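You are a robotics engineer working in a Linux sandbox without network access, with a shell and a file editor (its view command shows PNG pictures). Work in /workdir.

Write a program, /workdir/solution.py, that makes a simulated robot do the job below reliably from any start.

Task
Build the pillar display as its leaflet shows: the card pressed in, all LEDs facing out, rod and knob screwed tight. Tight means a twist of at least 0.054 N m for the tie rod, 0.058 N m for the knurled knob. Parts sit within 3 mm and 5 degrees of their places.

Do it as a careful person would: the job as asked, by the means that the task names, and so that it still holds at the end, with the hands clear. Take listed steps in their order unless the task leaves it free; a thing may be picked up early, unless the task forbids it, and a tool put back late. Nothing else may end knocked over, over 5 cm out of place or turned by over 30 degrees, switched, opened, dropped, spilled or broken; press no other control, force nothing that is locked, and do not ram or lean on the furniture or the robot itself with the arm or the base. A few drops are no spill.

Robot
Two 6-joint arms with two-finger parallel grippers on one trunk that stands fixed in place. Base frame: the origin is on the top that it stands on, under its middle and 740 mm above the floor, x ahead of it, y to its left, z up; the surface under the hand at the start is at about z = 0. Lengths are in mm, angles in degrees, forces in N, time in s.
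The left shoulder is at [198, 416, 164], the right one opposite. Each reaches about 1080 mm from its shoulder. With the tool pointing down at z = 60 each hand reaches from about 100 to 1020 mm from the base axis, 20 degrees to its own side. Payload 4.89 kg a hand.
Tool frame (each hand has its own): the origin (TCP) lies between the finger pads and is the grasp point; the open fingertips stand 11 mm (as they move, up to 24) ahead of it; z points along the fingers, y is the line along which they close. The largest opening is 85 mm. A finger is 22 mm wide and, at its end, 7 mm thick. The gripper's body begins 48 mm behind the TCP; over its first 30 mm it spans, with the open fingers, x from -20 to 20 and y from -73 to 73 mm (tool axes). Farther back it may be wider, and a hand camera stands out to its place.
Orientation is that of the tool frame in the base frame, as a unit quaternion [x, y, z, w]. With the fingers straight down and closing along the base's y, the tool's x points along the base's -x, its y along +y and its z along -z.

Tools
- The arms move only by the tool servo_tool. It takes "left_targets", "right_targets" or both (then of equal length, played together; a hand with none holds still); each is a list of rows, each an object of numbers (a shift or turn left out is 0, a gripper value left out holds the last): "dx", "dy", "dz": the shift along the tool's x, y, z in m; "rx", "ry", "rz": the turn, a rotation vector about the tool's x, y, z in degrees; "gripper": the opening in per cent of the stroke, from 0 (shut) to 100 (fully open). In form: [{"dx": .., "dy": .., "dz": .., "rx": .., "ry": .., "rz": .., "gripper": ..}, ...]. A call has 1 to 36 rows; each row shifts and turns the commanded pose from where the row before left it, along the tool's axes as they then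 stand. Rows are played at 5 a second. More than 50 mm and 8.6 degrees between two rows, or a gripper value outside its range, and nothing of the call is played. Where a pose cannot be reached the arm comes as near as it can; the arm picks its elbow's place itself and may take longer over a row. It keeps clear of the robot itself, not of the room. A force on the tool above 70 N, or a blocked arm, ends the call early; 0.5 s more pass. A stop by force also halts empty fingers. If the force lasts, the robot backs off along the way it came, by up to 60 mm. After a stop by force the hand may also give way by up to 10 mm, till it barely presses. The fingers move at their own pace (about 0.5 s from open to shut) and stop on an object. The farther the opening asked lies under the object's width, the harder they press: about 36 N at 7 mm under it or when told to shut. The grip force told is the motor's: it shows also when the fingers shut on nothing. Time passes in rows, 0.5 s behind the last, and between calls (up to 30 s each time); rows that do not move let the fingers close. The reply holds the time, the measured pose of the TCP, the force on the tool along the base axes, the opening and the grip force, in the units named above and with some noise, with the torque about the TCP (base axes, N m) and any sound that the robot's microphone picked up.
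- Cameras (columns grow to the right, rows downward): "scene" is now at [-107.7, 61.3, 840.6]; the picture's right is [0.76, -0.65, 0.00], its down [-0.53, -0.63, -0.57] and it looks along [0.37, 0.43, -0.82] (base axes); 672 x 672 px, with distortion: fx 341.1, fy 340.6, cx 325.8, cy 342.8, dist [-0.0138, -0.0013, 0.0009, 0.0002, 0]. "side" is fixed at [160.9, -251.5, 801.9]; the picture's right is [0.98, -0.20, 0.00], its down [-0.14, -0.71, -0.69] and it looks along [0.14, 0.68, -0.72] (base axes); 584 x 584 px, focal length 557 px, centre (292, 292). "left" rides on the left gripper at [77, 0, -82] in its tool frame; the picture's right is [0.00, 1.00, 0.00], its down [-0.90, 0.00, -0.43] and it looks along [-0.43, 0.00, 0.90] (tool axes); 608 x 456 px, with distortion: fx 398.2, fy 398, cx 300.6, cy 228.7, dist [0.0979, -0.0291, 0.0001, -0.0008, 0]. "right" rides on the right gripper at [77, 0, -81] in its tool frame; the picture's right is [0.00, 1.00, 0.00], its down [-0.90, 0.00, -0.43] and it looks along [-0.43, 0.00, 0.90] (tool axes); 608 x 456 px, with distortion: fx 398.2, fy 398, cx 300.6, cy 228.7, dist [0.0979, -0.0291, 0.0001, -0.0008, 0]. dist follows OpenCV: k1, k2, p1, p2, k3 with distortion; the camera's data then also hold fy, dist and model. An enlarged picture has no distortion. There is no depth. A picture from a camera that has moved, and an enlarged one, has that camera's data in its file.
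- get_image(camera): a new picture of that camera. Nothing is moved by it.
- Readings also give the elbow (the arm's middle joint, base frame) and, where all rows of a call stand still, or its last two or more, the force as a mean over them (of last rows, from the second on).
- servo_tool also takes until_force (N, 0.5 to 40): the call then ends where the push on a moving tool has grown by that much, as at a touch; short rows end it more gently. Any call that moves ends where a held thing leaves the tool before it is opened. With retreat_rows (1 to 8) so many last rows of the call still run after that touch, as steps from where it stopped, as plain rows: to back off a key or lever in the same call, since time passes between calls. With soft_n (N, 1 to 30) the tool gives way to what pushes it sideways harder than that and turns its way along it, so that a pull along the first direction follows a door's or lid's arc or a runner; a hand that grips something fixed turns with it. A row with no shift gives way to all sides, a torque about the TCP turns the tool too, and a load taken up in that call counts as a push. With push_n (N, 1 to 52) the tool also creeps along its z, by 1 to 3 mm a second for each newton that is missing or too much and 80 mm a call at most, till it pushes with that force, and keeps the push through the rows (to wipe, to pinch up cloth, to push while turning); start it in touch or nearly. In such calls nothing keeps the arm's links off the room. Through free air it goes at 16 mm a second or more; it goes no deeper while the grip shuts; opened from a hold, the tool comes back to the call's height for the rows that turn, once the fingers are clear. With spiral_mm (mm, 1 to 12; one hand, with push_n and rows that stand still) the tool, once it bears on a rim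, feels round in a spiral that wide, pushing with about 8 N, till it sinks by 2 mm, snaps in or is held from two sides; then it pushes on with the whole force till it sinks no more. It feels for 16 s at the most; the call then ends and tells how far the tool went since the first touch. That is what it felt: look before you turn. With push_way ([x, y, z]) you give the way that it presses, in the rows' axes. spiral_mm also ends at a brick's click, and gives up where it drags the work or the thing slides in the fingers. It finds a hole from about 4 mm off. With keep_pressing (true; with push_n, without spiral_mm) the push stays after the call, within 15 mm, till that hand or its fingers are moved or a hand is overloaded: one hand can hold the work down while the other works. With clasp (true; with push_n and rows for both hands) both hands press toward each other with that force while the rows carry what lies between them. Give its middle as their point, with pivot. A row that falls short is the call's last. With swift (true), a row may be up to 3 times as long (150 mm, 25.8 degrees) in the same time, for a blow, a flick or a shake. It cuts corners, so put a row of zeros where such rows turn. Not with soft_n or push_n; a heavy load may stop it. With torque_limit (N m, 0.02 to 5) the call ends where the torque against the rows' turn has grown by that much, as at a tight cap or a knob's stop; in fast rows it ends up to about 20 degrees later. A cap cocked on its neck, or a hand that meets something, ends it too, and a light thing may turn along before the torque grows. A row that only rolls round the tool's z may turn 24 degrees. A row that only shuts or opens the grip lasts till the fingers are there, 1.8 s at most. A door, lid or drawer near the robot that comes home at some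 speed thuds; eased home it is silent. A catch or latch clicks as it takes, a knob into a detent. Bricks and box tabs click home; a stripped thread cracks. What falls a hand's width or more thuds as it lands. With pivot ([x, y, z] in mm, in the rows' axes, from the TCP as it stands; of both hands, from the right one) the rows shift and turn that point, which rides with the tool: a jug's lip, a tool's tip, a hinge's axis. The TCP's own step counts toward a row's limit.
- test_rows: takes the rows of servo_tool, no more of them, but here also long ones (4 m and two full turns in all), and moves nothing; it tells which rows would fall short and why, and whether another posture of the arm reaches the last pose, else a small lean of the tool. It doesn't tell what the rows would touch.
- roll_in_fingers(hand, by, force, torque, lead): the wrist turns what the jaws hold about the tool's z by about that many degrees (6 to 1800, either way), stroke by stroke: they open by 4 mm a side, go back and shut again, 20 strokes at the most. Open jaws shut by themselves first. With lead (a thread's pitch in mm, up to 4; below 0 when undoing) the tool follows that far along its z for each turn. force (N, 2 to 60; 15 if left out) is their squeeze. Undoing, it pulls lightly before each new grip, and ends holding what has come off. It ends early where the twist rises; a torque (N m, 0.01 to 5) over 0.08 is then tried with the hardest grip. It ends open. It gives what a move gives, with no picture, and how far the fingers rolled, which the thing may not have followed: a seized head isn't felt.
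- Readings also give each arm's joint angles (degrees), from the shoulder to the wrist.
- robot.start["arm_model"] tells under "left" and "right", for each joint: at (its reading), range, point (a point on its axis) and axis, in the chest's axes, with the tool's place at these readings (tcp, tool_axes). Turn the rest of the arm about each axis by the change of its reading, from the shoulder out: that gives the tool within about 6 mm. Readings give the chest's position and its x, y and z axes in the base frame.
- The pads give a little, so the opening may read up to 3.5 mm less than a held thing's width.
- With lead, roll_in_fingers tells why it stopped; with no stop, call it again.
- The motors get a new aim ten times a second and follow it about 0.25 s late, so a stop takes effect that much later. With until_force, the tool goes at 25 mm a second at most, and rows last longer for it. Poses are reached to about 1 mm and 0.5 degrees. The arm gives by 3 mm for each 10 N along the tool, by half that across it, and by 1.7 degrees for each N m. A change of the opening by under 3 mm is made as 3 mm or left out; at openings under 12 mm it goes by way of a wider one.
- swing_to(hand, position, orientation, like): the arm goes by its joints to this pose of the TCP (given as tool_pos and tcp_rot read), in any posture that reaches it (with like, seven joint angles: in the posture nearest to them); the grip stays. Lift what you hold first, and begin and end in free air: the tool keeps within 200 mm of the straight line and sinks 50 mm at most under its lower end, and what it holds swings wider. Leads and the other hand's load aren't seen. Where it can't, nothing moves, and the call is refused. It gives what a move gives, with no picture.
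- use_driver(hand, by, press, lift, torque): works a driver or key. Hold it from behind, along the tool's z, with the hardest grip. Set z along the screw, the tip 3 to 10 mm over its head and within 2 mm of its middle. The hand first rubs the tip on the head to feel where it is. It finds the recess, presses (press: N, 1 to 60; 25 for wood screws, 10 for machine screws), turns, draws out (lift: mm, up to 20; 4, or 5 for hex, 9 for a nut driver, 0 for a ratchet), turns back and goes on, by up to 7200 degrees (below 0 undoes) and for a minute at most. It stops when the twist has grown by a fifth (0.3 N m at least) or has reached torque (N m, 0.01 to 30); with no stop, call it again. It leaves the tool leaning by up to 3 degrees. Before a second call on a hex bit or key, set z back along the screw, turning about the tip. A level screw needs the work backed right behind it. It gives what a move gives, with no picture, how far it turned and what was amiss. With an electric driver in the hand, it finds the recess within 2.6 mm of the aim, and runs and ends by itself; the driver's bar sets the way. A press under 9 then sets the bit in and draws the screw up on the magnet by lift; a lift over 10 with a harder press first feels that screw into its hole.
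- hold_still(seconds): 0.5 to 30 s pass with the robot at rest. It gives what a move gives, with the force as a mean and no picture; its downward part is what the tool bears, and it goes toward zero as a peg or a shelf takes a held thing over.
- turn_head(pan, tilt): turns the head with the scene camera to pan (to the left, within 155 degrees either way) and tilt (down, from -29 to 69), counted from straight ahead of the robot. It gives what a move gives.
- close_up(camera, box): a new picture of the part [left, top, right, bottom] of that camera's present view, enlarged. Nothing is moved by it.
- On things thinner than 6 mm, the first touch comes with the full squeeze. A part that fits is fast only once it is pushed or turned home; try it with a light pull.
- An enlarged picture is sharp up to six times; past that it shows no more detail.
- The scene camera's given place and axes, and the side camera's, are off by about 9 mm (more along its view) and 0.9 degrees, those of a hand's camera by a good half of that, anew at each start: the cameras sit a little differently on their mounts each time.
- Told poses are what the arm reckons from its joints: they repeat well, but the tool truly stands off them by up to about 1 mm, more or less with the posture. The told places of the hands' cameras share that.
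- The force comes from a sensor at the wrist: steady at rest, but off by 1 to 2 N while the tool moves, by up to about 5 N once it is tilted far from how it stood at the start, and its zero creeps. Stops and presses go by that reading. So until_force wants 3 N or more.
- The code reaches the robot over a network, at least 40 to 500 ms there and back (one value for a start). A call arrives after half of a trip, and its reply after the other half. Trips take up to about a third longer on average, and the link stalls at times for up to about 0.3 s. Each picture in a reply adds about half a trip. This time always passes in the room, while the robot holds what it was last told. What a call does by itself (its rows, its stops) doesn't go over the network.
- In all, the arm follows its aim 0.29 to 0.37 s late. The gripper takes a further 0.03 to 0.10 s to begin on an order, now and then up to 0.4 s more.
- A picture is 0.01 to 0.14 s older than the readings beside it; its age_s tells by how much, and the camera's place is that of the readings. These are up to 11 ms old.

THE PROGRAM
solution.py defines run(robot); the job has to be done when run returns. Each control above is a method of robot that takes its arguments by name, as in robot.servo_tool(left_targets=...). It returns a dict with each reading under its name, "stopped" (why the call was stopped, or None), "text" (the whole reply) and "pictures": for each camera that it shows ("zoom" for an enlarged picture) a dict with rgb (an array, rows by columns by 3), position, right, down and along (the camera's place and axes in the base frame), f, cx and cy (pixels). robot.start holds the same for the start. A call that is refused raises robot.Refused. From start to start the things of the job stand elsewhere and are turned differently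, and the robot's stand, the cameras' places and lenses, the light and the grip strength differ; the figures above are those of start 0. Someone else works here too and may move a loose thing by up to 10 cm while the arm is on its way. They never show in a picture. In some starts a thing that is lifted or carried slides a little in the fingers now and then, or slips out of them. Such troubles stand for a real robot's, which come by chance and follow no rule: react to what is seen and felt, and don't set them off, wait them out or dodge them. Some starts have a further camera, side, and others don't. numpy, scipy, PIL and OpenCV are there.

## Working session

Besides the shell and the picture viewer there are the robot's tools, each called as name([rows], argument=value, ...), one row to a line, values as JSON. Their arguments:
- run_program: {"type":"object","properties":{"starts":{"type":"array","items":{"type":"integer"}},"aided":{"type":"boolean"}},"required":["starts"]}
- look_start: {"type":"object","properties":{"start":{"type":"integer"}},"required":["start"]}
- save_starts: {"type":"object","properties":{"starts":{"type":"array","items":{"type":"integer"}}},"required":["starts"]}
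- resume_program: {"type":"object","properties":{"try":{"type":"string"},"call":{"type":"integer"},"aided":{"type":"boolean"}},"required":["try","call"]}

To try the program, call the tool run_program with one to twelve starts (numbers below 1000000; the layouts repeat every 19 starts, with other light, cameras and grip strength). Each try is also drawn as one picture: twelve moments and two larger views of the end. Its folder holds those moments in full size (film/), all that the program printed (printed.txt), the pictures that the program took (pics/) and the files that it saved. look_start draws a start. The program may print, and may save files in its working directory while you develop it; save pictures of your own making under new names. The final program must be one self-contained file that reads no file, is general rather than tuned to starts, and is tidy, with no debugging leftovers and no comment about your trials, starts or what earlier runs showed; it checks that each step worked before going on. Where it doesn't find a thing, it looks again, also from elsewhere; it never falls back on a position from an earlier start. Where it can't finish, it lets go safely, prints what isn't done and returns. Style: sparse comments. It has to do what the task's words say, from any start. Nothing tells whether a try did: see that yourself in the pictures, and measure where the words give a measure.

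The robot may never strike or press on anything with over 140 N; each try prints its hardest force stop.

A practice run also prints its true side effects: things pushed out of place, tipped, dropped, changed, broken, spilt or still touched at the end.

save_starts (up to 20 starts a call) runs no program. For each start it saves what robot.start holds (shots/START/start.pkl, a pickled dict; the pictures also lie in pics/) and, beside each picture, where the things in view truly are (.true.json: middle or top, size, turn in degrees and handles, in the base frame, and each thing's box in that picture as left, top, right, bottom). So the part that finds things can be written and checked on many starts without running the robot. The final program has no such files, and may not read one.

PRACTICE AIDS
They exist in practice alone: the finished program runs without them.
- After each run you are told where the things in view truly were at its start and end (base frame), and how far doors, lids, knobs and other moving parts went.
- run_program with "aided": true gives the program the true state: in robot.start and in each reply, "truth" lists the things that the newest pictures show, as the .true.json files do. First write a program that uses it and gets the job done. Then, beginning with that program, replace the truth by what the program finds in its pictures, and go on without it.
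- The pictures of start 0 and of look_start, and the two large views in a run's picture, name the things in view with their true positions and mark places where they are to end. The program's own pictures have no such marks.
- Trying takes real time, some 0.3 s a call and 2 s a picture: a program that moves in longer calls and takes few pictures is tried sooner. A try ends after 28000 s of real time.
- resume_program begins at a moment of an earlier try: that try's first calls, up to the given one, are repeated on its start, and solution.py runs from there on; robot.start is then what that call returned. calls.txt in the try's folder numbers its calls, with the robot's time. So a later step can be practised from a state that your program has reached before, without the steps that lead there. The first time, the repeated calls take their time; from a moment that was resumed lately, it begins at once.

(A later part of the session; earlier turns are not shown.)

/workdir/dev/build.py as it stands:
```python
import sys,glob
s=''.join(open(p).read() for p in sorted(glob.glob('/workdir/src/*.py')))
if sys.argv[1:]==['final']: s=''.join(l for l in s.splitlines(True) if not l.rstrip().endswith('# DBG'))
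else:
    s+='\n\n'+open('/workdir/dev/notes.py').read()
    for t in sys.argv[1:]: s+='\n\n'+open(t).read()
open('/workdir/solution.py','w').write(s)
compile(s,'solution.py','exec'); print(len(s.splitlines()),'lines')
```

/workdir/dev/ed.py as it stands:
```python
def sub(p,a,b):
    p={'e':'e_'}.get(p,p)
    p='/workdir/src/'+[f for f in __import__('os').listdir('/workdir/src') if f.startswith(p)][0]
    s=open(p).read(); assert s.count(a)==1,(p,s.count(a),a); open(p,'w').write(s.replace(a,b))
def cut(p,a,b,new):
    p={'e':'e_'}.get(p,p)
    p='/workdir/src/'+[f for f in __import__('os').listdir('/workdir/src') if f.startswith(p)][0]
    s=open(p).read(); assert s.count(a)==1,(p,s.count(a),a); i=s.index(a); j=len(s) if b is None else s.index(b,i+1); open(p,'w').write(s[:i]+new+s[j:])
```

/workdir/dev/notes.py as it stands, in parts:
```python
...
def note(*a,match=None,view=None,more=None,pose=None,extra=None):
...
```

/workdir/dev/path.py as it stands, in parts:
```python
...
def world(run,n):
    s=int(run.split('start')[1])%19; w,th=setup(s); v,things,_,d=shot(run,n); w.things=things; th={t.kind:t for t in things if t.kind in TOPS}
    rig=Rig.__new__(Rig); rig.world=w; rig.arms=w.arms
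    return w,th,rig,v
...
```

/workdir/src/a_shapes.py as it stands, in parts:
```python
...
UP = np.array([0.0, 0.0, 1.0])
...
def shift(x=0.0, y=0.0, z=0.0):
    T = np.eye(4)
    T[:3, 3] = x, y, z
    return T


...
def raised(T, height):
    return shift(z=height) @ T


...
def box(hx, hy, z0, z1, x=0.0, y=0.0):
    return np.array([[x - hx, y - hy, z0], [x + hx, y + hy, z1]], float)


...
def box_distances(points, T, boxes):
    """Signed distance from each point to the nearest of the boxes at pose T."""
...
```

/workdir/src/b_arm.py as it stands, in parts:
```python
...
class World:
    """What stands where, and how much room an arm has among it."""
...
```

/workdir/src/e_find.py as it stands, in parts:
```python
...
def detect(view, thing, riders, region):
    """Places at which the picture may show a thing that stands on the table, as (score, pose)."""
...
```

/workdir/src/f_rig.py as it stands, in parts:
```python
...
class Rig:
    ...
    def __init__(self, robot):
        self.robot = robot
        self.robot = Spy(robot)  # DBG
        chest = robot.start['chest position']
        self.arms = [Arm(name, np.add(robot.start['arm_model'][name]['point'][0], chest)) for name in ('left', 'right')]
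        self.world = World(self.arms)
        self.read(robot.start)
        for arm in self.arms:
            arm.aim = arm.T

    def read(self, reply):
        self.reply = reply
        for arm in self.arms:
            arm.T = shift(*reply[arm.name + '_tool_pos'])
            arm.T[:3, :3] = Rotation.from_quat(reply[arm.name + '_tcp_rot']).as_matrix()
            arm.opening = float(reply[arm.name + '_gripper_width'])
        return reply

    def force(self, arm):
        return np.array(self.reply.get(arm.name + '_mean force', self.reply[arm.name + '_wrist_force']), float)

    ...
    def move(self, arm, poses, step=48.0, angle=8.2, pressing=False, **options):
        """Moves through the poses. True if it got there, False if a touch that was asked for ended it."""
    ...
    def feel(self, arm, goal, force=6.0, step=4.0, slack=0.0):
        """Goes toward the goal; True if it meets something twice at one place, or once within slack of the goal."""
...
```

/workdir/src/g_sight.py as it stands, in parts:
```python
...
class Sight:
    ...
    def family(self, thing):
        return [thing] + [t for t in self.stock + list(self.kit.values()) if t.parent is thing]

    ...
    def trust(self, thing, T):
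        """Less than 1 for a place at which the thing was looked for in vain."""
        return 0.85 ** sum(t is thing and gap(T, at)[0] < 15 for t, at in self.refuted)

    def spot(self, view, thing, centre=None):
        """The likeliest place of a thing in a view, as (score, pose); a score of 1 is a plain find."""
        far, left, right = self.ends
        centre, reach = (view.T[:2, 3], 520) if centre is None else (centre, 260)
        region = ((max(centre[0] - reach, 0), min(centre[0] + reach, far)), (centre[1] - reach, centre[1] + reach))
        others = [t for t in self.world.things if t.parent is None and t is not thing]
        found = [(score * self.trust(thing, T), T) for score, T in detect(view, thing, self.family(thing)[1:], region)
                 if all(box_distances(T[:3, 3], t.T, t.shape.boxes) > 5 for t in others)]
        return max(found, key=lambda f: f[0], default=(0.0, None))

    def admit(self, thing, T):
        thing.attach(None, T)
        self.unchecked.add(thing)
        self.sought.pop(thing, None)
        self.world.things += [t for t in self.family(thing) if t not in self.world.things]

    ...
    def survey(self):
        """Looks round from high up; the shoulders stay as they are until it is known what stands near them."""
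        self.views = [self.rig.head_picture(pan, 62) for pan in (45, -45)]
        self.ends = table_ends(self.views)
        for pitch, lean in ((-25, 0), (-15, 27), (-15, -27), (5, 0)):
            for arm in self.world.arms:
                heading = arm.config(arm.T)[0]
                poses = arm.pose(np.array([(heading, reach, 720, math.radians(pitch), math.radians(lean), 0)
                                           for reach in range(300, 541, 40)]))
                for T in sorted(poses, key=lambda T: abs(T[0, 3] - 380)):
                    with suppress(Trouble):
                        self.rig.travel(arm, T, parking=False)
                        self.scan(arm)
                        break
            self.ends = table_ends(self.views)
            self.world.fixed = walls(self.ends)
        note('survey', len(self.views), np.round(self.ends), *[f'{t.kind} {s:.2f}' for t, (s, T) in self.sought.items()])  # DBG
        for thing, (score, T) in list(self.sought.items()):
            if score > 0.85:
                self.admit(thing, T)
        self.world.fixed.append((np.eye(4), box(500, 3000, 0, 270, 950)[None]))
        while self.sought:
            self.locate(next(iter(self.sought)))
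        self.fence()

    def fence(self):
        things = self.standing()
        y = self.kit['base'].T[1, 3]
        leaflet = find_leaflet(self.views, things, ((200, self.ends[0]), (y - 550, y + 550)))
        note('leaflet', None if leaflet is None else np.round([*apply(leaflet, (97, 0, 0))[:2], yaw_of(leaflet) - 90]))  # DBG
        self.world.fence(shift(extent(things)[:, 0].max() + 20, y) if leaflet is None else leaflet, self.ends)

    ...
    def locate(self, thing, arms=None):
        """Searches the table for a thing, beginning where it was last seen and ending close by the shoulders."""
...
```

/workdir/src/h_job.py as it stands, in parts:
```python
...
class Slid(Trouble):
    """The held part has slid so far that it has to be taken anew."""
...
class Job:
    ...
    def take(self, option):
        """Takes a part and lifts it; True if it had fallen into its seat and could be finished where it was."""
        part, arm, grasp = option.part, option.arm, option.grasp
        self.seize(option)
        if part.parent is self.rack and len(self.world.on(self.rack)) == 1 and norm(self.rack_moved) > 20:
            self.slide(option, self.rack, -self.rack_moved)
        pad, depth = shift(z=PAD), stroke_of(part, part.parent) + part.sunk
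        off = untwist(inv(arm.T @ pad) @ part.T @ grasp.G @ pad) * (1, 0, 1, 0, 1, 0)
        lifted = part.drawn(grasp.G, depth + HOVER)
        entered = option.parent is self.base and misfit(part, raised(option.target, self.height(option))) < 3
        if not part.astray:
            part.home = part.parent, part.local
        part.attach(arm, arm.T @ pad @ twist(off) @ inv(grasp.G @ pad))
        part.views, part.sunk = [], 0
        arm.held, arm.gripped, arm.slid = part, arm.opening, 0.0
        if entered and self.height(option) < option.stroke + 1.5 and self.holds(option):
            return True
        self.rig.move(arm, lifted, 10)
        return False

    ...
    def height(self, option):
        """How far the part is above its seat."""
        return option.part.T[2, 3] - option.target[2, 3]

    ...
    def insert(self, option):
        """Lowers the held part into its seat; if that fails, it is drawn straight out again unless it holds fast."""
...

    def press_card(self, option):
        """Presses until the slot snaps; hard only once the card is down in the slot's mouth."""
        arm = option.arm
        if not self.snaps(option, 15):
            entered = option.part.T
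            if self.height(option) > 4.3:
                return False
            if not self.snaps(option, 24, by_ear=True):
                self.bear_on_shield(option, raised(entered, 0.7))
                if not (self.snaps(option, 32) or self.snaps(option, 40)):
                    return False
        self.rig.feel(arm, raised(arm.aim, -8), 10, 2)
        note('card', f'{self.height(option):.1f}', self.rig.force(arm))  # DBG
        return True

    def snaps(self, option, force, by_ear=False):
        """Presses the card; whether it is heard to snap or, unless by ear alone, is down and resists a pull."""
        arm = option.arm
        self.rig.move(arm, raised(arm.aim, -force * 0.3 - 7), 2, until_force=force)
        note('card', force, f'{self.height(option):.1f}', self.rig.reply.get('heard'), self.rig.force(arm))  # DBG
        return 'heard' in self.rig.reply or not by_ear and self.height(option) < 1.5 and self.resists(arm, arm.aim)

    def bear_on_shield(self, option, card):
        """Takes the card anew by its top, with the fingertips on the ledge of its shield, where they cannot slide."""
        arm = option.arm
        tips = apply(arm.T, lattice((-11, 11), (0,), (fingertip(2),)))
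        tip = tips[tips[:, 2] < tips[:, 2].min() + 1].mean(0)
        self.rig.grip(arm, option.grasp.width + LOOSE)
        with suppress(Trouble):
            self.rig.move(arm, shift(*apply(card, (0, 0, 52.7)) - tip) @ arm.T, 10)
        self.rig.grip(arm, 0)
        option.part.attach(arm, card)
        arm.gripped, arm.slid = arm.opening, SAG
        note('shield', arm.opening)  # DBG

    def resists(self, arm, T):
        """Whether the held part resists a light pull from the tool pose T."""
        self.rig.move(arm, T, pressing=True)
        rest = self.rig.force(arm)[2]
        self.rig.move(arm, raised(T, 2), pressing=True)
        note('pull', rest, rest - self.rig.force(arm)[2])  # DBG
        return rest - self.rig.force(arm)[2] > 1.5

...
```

```bash
cd /workdir && cat src/ee_stray.py
```

```text
# ---------------------------------------------------------------- finding a part that has fallen

# Long edges by which a part is hooked onto a line in space.
GUIDES = {
    'card': [((20, 0, 7), (20, 0, 59)), ((-20, 0, 59), (20, 0, 59))],
    'rod': [((r, 0, 7), (r, 0, 123)) for r in (3, 7, 12)],
    'post': [((7.5, y, 2), (7.5, y, 139)) for y in (7.5, 2.1)],
    'module': [((x, y, z), (x, y, 120 - z)) for x, y, z in ((29.4, -6.5, 0), (33, 0, 1.3), (24.5, 6.5, 2))]
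    + [((-29.4, -6.5, 120), (29.4, -6.5, 120)), ((-24.5, 6.5, 118), (24.5, 6.5, 118))],
    'cap': [((49.5, -49.5, z), (49.5, 49.5, z)) for z in (0, 12)],
}
# Colours on a part: where they are, and on which face along y (0 for any).
MARKS = {
    'card': [('blue', lattice((-16.5, 16.5), (0,), (14, 35, 55)), 0), ('blue', lattice((0,), (0,), (18, 27)), 0),
             ('brass', lattice((-8, 8), (0,), (3.5,)), 0), ('light', lattice((-7, 7), (0,), (43,)), 0)],
    'rod': [('brass', lattice((0,), (0,), range(12, 120, 15)), 0)],
    'post': [],
    'module': [('green', lattice((-20, 0, 20), (6.5,), (6, 33, 60, 87, 114)), 1),
               ('dark', lattice((-24, 0, 24), (-6.5,), (6, 33, 60, 87, 114)), -1)],
    'cap': [('red', lattice((-42, 0, 42), (-42, 42), (6,)), 0)],
    'knob': [('dark', lattice((-7, 7), (-7, 7), (5, 12)), 0)],
}


def placed(poses, points):
    return np.einsum('nij,kj->nki', poses[:, :3, :3], points) + poses[:, None, :3, 3]


def segments(view):
    """The straight edges in a picture, each as the rays to its two ends."""
    r, g, b = np.log(view.rgb + 15).transpose(2, 0, 1)
    images = (33 * (r + g + b) - 290, 128 + 110 * (r - g), 128 + 110 * (b - g))
    found = [cv2.createLineSegmentDetector().detect(np.clip(image, 0, 255).astype(np.uint8))[0] for image in images]
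    uv = np.concatenate([f.reshape(-1, 2, 2) for f in found if f is not None] or [np.zeros((0, 2, 2))])
    uv = uv[norm(uv[:, 1] - uv[:, 0]) > 16]
    return np.concatenate([(uv - view.centre) / view.f, np.ones((len(uv), 2, 1))], -1) @ view.T[:3, :3].T


def edge_strength(views, points, tangents, blur):
    """How clearly edges through the points show, on the whole, in the views that take them in."""
    total = count = 0
    for view in views:
        uv = view.project(points)
        normals = unit(view.project(points + tangents) - uv)[..., ::-1] * (-1, 1)
        total, count = total + view.strength(uv, normals, blur) * view.inside(uv), count + view.inside(uv)
    return (total / (count + 0.5)).mean(-1)


def distances(points, things):
    return np.min([box_distances(points, t.T, t.shape.boxes) for t in things], 0)


def strange_lines(views, part, things, centre, count=50):
    """The clearest straight edges in space that belong to none of the things and might be the part's."""
    rays, lines, longest = [segments(view) for view in views], [], np.ptp(part.shape.bounds, axis=0).max() + 8
    for i, j in itertools.combinations(range(len(views)), 2):
        a, b = views[i].T[:3, 3], views[j].T[:3, 3]
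        planes = [unit(np.cross(rays[k][:, 0], rays[k][:, 1])) for k in (i, j)]
        p, q = np.nonzero(np.abs(planes[0] @ planes[1].T) < 0.98)
        ends = np.concatenate([
            eye + r * (((other - eye) @ n.T)[:, None] / (np.einsum('nkj,nj->nk', r, n) + 1e-12))[..., None]
            for eye, other, r, n in ((a, b, rays[i][p], planes[1][q]), (b, a, rays[j][q], planes[0][p]))], 1)
        along = np.einsum('nkj,nj->nk', ends, unit(ends[:, 1] - ends[:, 0]))
        shared = np.minimum(along[:, 1], along[:, 2:].max(1)) - np.maximum(along[:, 0], along[:, 2:].min(1))
        ends = np.take_along_axis(ends, along.argsort(1)[:, [0, 3], None], 1)
        length = np.ptp(along, axis=1)
        lines.append(ends[(shared > 0.5 * length) & (length > 25) & (length < longest) & (ends[..., 2].min(1) > -5)
                          & (ends[..., 2].max(1) < 230) & (norm(ends.mean(1)[:, :2] - centre) < 330)])
    lines = np.concatenate(lines)
    points = lines[:, :1] + np.linspace(0.05, 0.95, 10)[:, None] * (lines[:, 1:] - lines[:, :1])
    if not len(lines):
        return []
    score = edge_strength(views, points, unit(lines[:, 1:] - lines[:, :1]), 1.25)
    score *= np.sqrt(norm(lines[:, 1] - lines[:, 0])) * (distances(points, things) > 1.5).mean(1) ** 2
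    for view in views if MARKS[part.kind] else ():
        own = np.max([colours(view)[mark[0]] for mark in MARKS[part.kind]], 0).astype(np.float32)
        uv = view.project(points)
        score *= 0.5 + 0.5 * np.where(view.inside(uv), view.sample(cv2.dilate(own, np.ones((7, 7))), uv), 0.7).mean(1)
    chosen = []
    while len(chosen) < count and score.any():
        chosen.append(lines[score.argmax()])
        score[np.minimum(norm(lines - chosen[-1]).max(1), norm(lines - chosen[-1][::-1]).max(1)) < 4] = 0
    return chosen


def frame_on(a, b):
    """A frame midway between two points, with z along them."""
    T, z = shift(*(a + b) / 2), unit(b - a)
    x = unit(np.cross(z, (0.13, 0.57, 0.81)))
    T[:3, :3] = np.c_[x, np.cross(z, x), z]
    return T


def hooked(kind, line):
    """Poses of a part that lay one of its long edges along the line."""
    rolls, poses = np.array([turn(z=a) for a in range(0, 360, 5 if kind in ('card', 'module', 'cap') else 20)]), []
    for guide in np.array(GUIDES[kind], float):
        spare = (norm(guide[1] - guide[0]) - norm(line[1] - line[0])) / 2
        for ends, along in itertools.product((line, line[::-1]), (0,) if spare < 3 else (-spare, spare)):
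            poses += [frame_on(*ends) @ shift(z=along) @ rolls @ inv(frame_on(*guide))] if spare > -6 else []
    return np.concatenate(poses or [np.zeros((0, 4, 4))])


def knob_poses(things, centre):
    """Poses of the knob, standing or lying, on the table and on top of the things."""
    spots = lattice(*[np.arange(c - 250, c + 250, 4) for c in centre], (0,))
    for thing in things:
        for low, high in thing.shape.boxes:
            over = (np.abs(apply(inv(thing.T), spots) - (low + high) / 2) < (high - low) / 2)[:, :2].all(1)
            spots[over, 2] = np.maximum(spots[over, 2], thing.T[2, 3] + high[2])
    ways = [np.eye(4)] + [flat(0, 0, a, 13.6) @ turn(y=90) @ shift(z=-8.5) for a in range(0, 180, 30)]
    poses = np.repeat(np.array(ways)[None], len(spots), 0)
    poses[..., :3, 3] += spots[:, None]
    return poses.reshape(-1, 4, 4)


def colour_score(views, kind, poses, things=()):
    """How far a part at each pose shows its colours where the things don't hide it, from 0 to 1."""
    total, count = np.full(len(poses), 0.5), np.ones(len(poses))
    for view, (colour, points, face) in itertools.product(views, MARKS[kind]):
        points = placed(poses, points)
        uv = view.project(points)
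        facing = face * (unit(view.T[:3, 3] - poses[:, :3, 3]) * poses[:, :3, 1]).sum(1) >= 0.3 * abs(face)
        seen = view.inside(uv) & facing[:, None]
        if things:
            seen &= view.visible(points.reshape(-1, 3), [(t.T, t.shape.screens) for t in things]).reshape(seen.shape)
        total += (view.sample(colours(view)[colour].astype(np.float32), uv) * seen).sum(1)
        count += seen.sum(1)
    return total / count


def resting(shape, poses, things):
    """Which poses are borne by the table or a thing, and sunk into neither."""
    low, high = shape.bounds
    good = placed(poses, np.concatenate([lattice(*b.T) for b in shape.screens]))[..., 2].min(1) > -5
    core = placed(poses[good], lattice((0,), (0,), np.linspace(0.3, 0.7, 3) * high[2]))
    skin = placed(poses[good], lattice(*np.linspace(low, high, 3).T))
    good[good] = (distances(core, things).max(1) > 0) & (np.minimum(distances(skin, things), skin[..., 2]).min(1) < 7)
    return good


def likely_poses(views, part, things, centre, count=24):
    """Poses that a fallen part may have, the likeliest first."""
    kind, shape = part.kind, part.shape
    poses = knob_poses(things, centre) if kind == 'knob' else np.concatenate(
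        [hooked(kind, line) for line in strange_lines(views, part, things, centre)] + [np.zeros((0, 4, 4))])
    poses = poses[resting(shape, poses, things)]
    if not len(poses):
        return []
    score = colour_score(views, kind, poses)
    poses, score = poses[score >= 0.6 * score.max()], score[score >= 0.6 * score.max()]
    edges = [(a, b, round(norm(b - a) / 14 + 0.3)) for a, b in shape.edges]
    spots = np.array([(a + (b - a) * (k + 0.5) / n, unit(b - a)) for a, b, n in edges for k in range(n)])
    if len(spots):
        score *= np.concatenate([
            edge_strength(views, placed(some, spots[:, 0]), placed(some, spots[:, 1]) - some[:, None, :3, 3], 1.5)
            for some in np.array_split(poses, len(poses) // 2000 + 1)])
    marks, chosen = placed(poses, lattice((0,), (0,), (0, shape.height)) + shape.bounds[1] * (0, 1, 0) * (kind == 'module')), []
    while len(chosen) < count and score.any():
        k = score.argmax()
        chosen.append(poses[k])
        score[norm(marks - marks[k]).max(1) < 6] = 0
    return chosen


def settle(views, part, T, things, rough=True):
    """Fits a part near pose T to all the views; gives how well it shows, from 0 to 1, and the pose."""
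    ghost, sigma = Thing(part.kind, T), (4, 4, 4, 4, 4, 0 if part.shape.rounds else 8)
    for reaches in ((4, 3, 2), (1.8, 1.0, 0.6))[not rough:]:
        matches = [Match(view, [ghost], ghost.T @ shift(z=part.shape.height / 2), things) for view in views]
        refine(matches, sigma, reaches)
        ghost.local = max(matches, key=lambda m: len(m.points)).change @ ghost.T
    support = sum(m.fits.sum() for m in matches) / (sum(len(m.fits) for m in matches) + 30)
    colour = colour_score(views, part.kind, ghost.T[None], things)[0] if MARKS[part.kind] else 1
    return support * (0.4 + 0.6 * colour) * resting(part.shape, ghost.T[None], things)[0], ghost.T


def candidates(views, part, things, centre, seeds):
    """The poses in which the views may show a part, as (score, pose), the best first."""
    poses = list(seeds) + likely_poses(views, part, things, centre)
    return sorted((settle(views, part, T, things) for T in poses), key=lambda f: -f[0])


def brightness_within(match, part, grid):
    """For each twist, how much of a dark part's ends would lie on something much brighter than the part."""
    points = apply(part.T, np.concatenate([lattice(np.linspace(a[0] + 1, b[0] - 1, 9), ((a[1] + b[1]) / 2,),
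                                                   (a[2] + 1, a[2] + 8, b[2] - 8, b[2] - 1)) for a, b in part.shape.boxes]))
    points = apply(inv(match.frame), points[match.view.visible(points, [])])
    if len(points) < 5:
        return 0.0
    uv = np.array([match.pixels(x + match.x, points) for x in grid])
    level = np.log(match.view.sample(match.view.smooth, uv).min(-1) + 8)
    return ramp(level - np.median(level), 0.5, 0.9).mean(1)


def pad_frame(arm):
    """An upright frame between the pads, with y along the line on which they close."""
    frame = arm.T @ shift(z=PAD)
    frame[:3, 0] = unit(np.cross(frame[:3, 1], UP))
    frame[:3, 2] = np.cross(frame[:3, 0], frame[:3, 1])
    return frame


def hanging(views, part, arm):
    """The pose of a held part that best fits the pictures, if it may have slid down and swung between the pads."""
    before, frame = part.T, pad_frame(arm)
    tips = apply(arm.T, lattice((-11, 11), (0,), (fingertip(arm.opening),)))
    least, most = -5, part.corners()[:, 2].max() - tips[:, 2].min()
    if part.kind == 'rod':
        least, most = (most - 36, most) if arm.opening < 9 else (least, most - 33)
    firm, tall, found = abs(arm.opening - arm.gripped) < 0.8, part.shape.height > 50, []
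    grid = np.array([(0, 0, z, 0, 0.4 * a, 0) for z in np.arange(-3, 3, 0.5) for a in range(-25 * tall, 25 * tall + 1)])
    for view in views:
        view.told = views[-1].told
    for anchor in np.arange(least, max(most, 1) + 2, 6.0):
        ghost = Thing(part.kind, raised(before, -anchor))
        matches = [m for m in (Match(view, [ghost], frame) for view in views) if len(m.points) >= 5]
        refine(matches, (0, 1, 0, 0.7 if firm else 2, 0, 1), (1.2, 0.6) if firm else (2.5, 1.2, 0.6))
        slide, swing = np.abs(anchor - grid[:, 2]), np.abs(grid[:, 4])
        score = firm * (0.03 * (slide < 1.1) * (swing < 0.7) - 0.002 * slide)
        score -= 0.02 * swing ** 2 / (2 + slide + arm.slid)
        for m in matches:
            strength = m.view.strength(np.array([m.pixels(x + m.x) for x in grid]), m.normals(), 1.25)
            crossing = np.abs(m.tangents[:, 1]) > 0.7
            score += (strength[:, crossing].sum(1) / (crossing.sum() + 3) + 0.7 * strength[:, ~crossing].mean(1)
                      - (0.8 * brightness_within(m, ghost, grid) if part.kind == 'module' else 0)) / len(matches)
        found += [(score.max(), frame @ twist(grid[score.argmax()]) @ inv(frame) @ ghost.T)] if matches else []
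    ghost = Thing(part.kind, max(found, key=lambda f: f[0], default=(0, before))[1])
    matches = [Match(view, [ghost], frame, along=frame[:3, 1]) for view in views]
    refine(matches, (0.4 * tall, 0, 1, 0, 0.5 * tall, 0), (1.2, 0.6))
    return matches[-1].change @ ghost.T


def swung(view, part, arm):
    """The pose of the held cap, which may swing far between the pads."""
    frame, found = pad_frame(arm), []
    for slide, swing in itertools.product((0, 6, 12), sorted(range(-36, 37, 6), key=abs)):
        ghost = Thing(part.kind, frame @ shift(z=-slide) @ turn(y=swing) @ inv(frame) @ part.T)
        for sigma, reaches in ((3, (4, 2.5, 1.2)), (0.5, (1.2, 0.6)))[not found:]:
            match = Match(view, [ghost], frame).refine((sigma, 1, sigma, 0.7, sigma, 1), reaches)
            ghost.local = match.change @ ghost.T
        found.append((match.support() + 0.17 * (not found), ghost.T))
        if found[-1][0] > 0.8:
            break
    return max(found, key=lambda f: f[0])[1]
```

```bash
cd /workdir && cat > /tmp/e1.py <<'EOF'
import sys; sys.path.insert(0,'dev')
from ed import *
sub('f',"""        self.world = World(self.arms)
        self.read(robot.start)
""","""        self.world, self.sounds = World(self.arms), ''
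        self.read(robot.start)
""")
sub('f',"""        self.reply = reply
""","""        self.reply = reply
        self.sounds += str(reply.get('heard', ''))
""")
cut('h',"    def press_card(self, option):","    def bear_on_shield",'''    def press_card(self, option):
        """Presses until the slot snaps; hard only once the slot has a hold of the card."""
        arm = option.arm
        if not self.snaps(arm, 15):
            entered = option.part.T
            if self.height(option) > 4.3 and not self.resists(arm, arm.T):
                return False
            if not self.snaps(arm, 24) and self.resists(arm, arm.T):
                self.bear_on_shield(option, raised(entered, 0.7))
            if not (self.snaps(arm, 32) or self.snaps(arm, 40) or self.resists(arm, arm.T)):
                raise Slid('the card has slid in the fingers')
        self.rig.feel(arm, raised(arm.aim, -8), 10, 2)
        note('card', f'{self.height(option):.1f}', self.rig.force(arm))  # DBG
        return True

    def snaps(self, arm, force):
        """Presses straight down, allowing for the arm's greater give along the tool, unless a snap has been heard."""
        if 'snap' not in self.rig.sounds:
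            give = 0.15 * force * (UP + arm.T[2, 2] * arm.T[:3, 2])
            self.rig.move(arm, shift(*-give - 7 * UP) @ arm.T, 2, until_force=force)
            note('card', force, f'{arm.held.T[2, 3] - 35.5:.1f}', self.rig.reply.get('heard'), self.rig.force(arm))  # DBG
        return 'snap' in self.rig.sounds

''')
sub('h',"""        arm.held, arm.gripped, arm.slid = part, arm.opening, 0.0
""","""        arm.held, arm.gripped, arm.slid, self.rig.sounds = part, arm.opening, 0.0, ''
""")
sub('g',"""        for thing, (score, T) in list(self.sought.items()):
            if score > 0.85:
                self.admit(thing, T)
        self.world.fixed.append((np.eye(4), box(500, 3000, 0, 270, 950)[None]))
        while self.sought:
            self.locate(next(iter(self.sought)))
        self.fence()
""","""        found = sorted(self.sought.items(), key=lambda item: -item[1][0])
        for thing, (score, T) in found:
            if score > 0.35 and self.vacant(thing, T):
                self.admit(thing, T)
        self.world.fixed.append((np.eye(4), box(500, 3000, 0, 270, 950)[None]))
        for thing, (score, _) in found:
            if score < 0.85 or thing in self.sought:
                self.locate(thing)
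        self.fence()
""")
sub('g',"""        others = [t for t in self.world.things if t.parent is None and t is not thing]
        found = [(score * self.trust(thing, T), T) for score, T in detect(view, thing, self.family(thing)[1:], region)
                 if all(box_distances(T[:3, 3], t.T, t.shape.boxes) > 5 for t in others)]
""","""        found = [(score * self.trust(thing, T), T) for score, T in detect(view, thing, self.family(thing)[1:], region)
                 if self.vacant(thing, T)]
""")
sub('g','''    def spot(self, view''','''    def vacant(self, thing, T):
        others = [t for t in self.world.things if t.parent is None and t is not thing]
        return all(box_distances(T[:3, 3], t.T, t.shape.boxes) > 5 for t in others)

    def spot(self, view''')
EOF
python3 /tmp/e1.py && python3 dev/build.py && grep -h survey runs/0[2-3]*/log.txt | awk '{s=""; for(i=1;i<=NF;i++) if ($i ~ /^[a-z]+$/ && $(i+1)+0<0.9 && $i!="survey") s=s" "$i" "$(i+1); if (s!="") print s}'
```

```text
2401 lines
 cap 0.00
 rack 0.87
 cap 0.00
 base 0.66 holder 0.65 rack 0.62
 cap 0.00
 base 0.52 holder 0.50 rack 0.73
 holder 0.88
 cap 0.00
 base 0.87 holder 0.57 rack 0.56
 holder 0.53 cap 0.63
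 base 0.65 holder 0.51 rack 0.76 knob 0.69
 base 0.43 rack 0.55 cap 0.00
 holder 0.52 cap 0.00 knob 0.64
 rack 0.72 cap 0.00
 cap 0.28
 base 0.62 cap 0.00
 base 0.62 holder 0.47 rack 0.60 cap 0.00
 holder 0.85
 base 0.83
 holder 0.85 cap 0.00
 rack 0.76
 base 0.44
 holder 0.85 cap 0.00
 rack 0.55
 base 0.52
 rack 0.76
 holder 0.70 cap 0.00
 rack 0.53
 base 0.52 cap 0.00
 base 0.43 holder 0.41 rack 0.45 cap 0.00
 rack 0.81
 base 0.40
 rack 0.57
 rack 0.67
```

```bash
cd /workdir && cat > /tmp/e1.py <<'EOF'
import sys; sys.path.insert(0,'dev')
from ed import *
sub('h',"""            if not self.snaps(arm, 24) and self.resists(arm, arm.T):
                self.bear_on_shield(option, raised(entered, 0.7))
            if not (self.snaps(arm, 32) or self.snaps(arm, 40) or self.resists(arm, arm.T)):
                raise Slid('the card has slid in the fingers')
""","""            if not self.snaps(arm, 24):
                if not self.resists(arm, arm.T):
                    raise Slid('the card has slid in the fingers')
                self.bear_on_shield(option, raised(entered, 0.7))
                if not (self.snaps(arm, 32) or self.snaps(arm, 40) or self.resists(arm, arm.T)):
                    raise Slid('the card does not hold')
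""")
EOF
python3 /tmp/e1.py && python3 dev/build.py
```

```text
2403 lines
```

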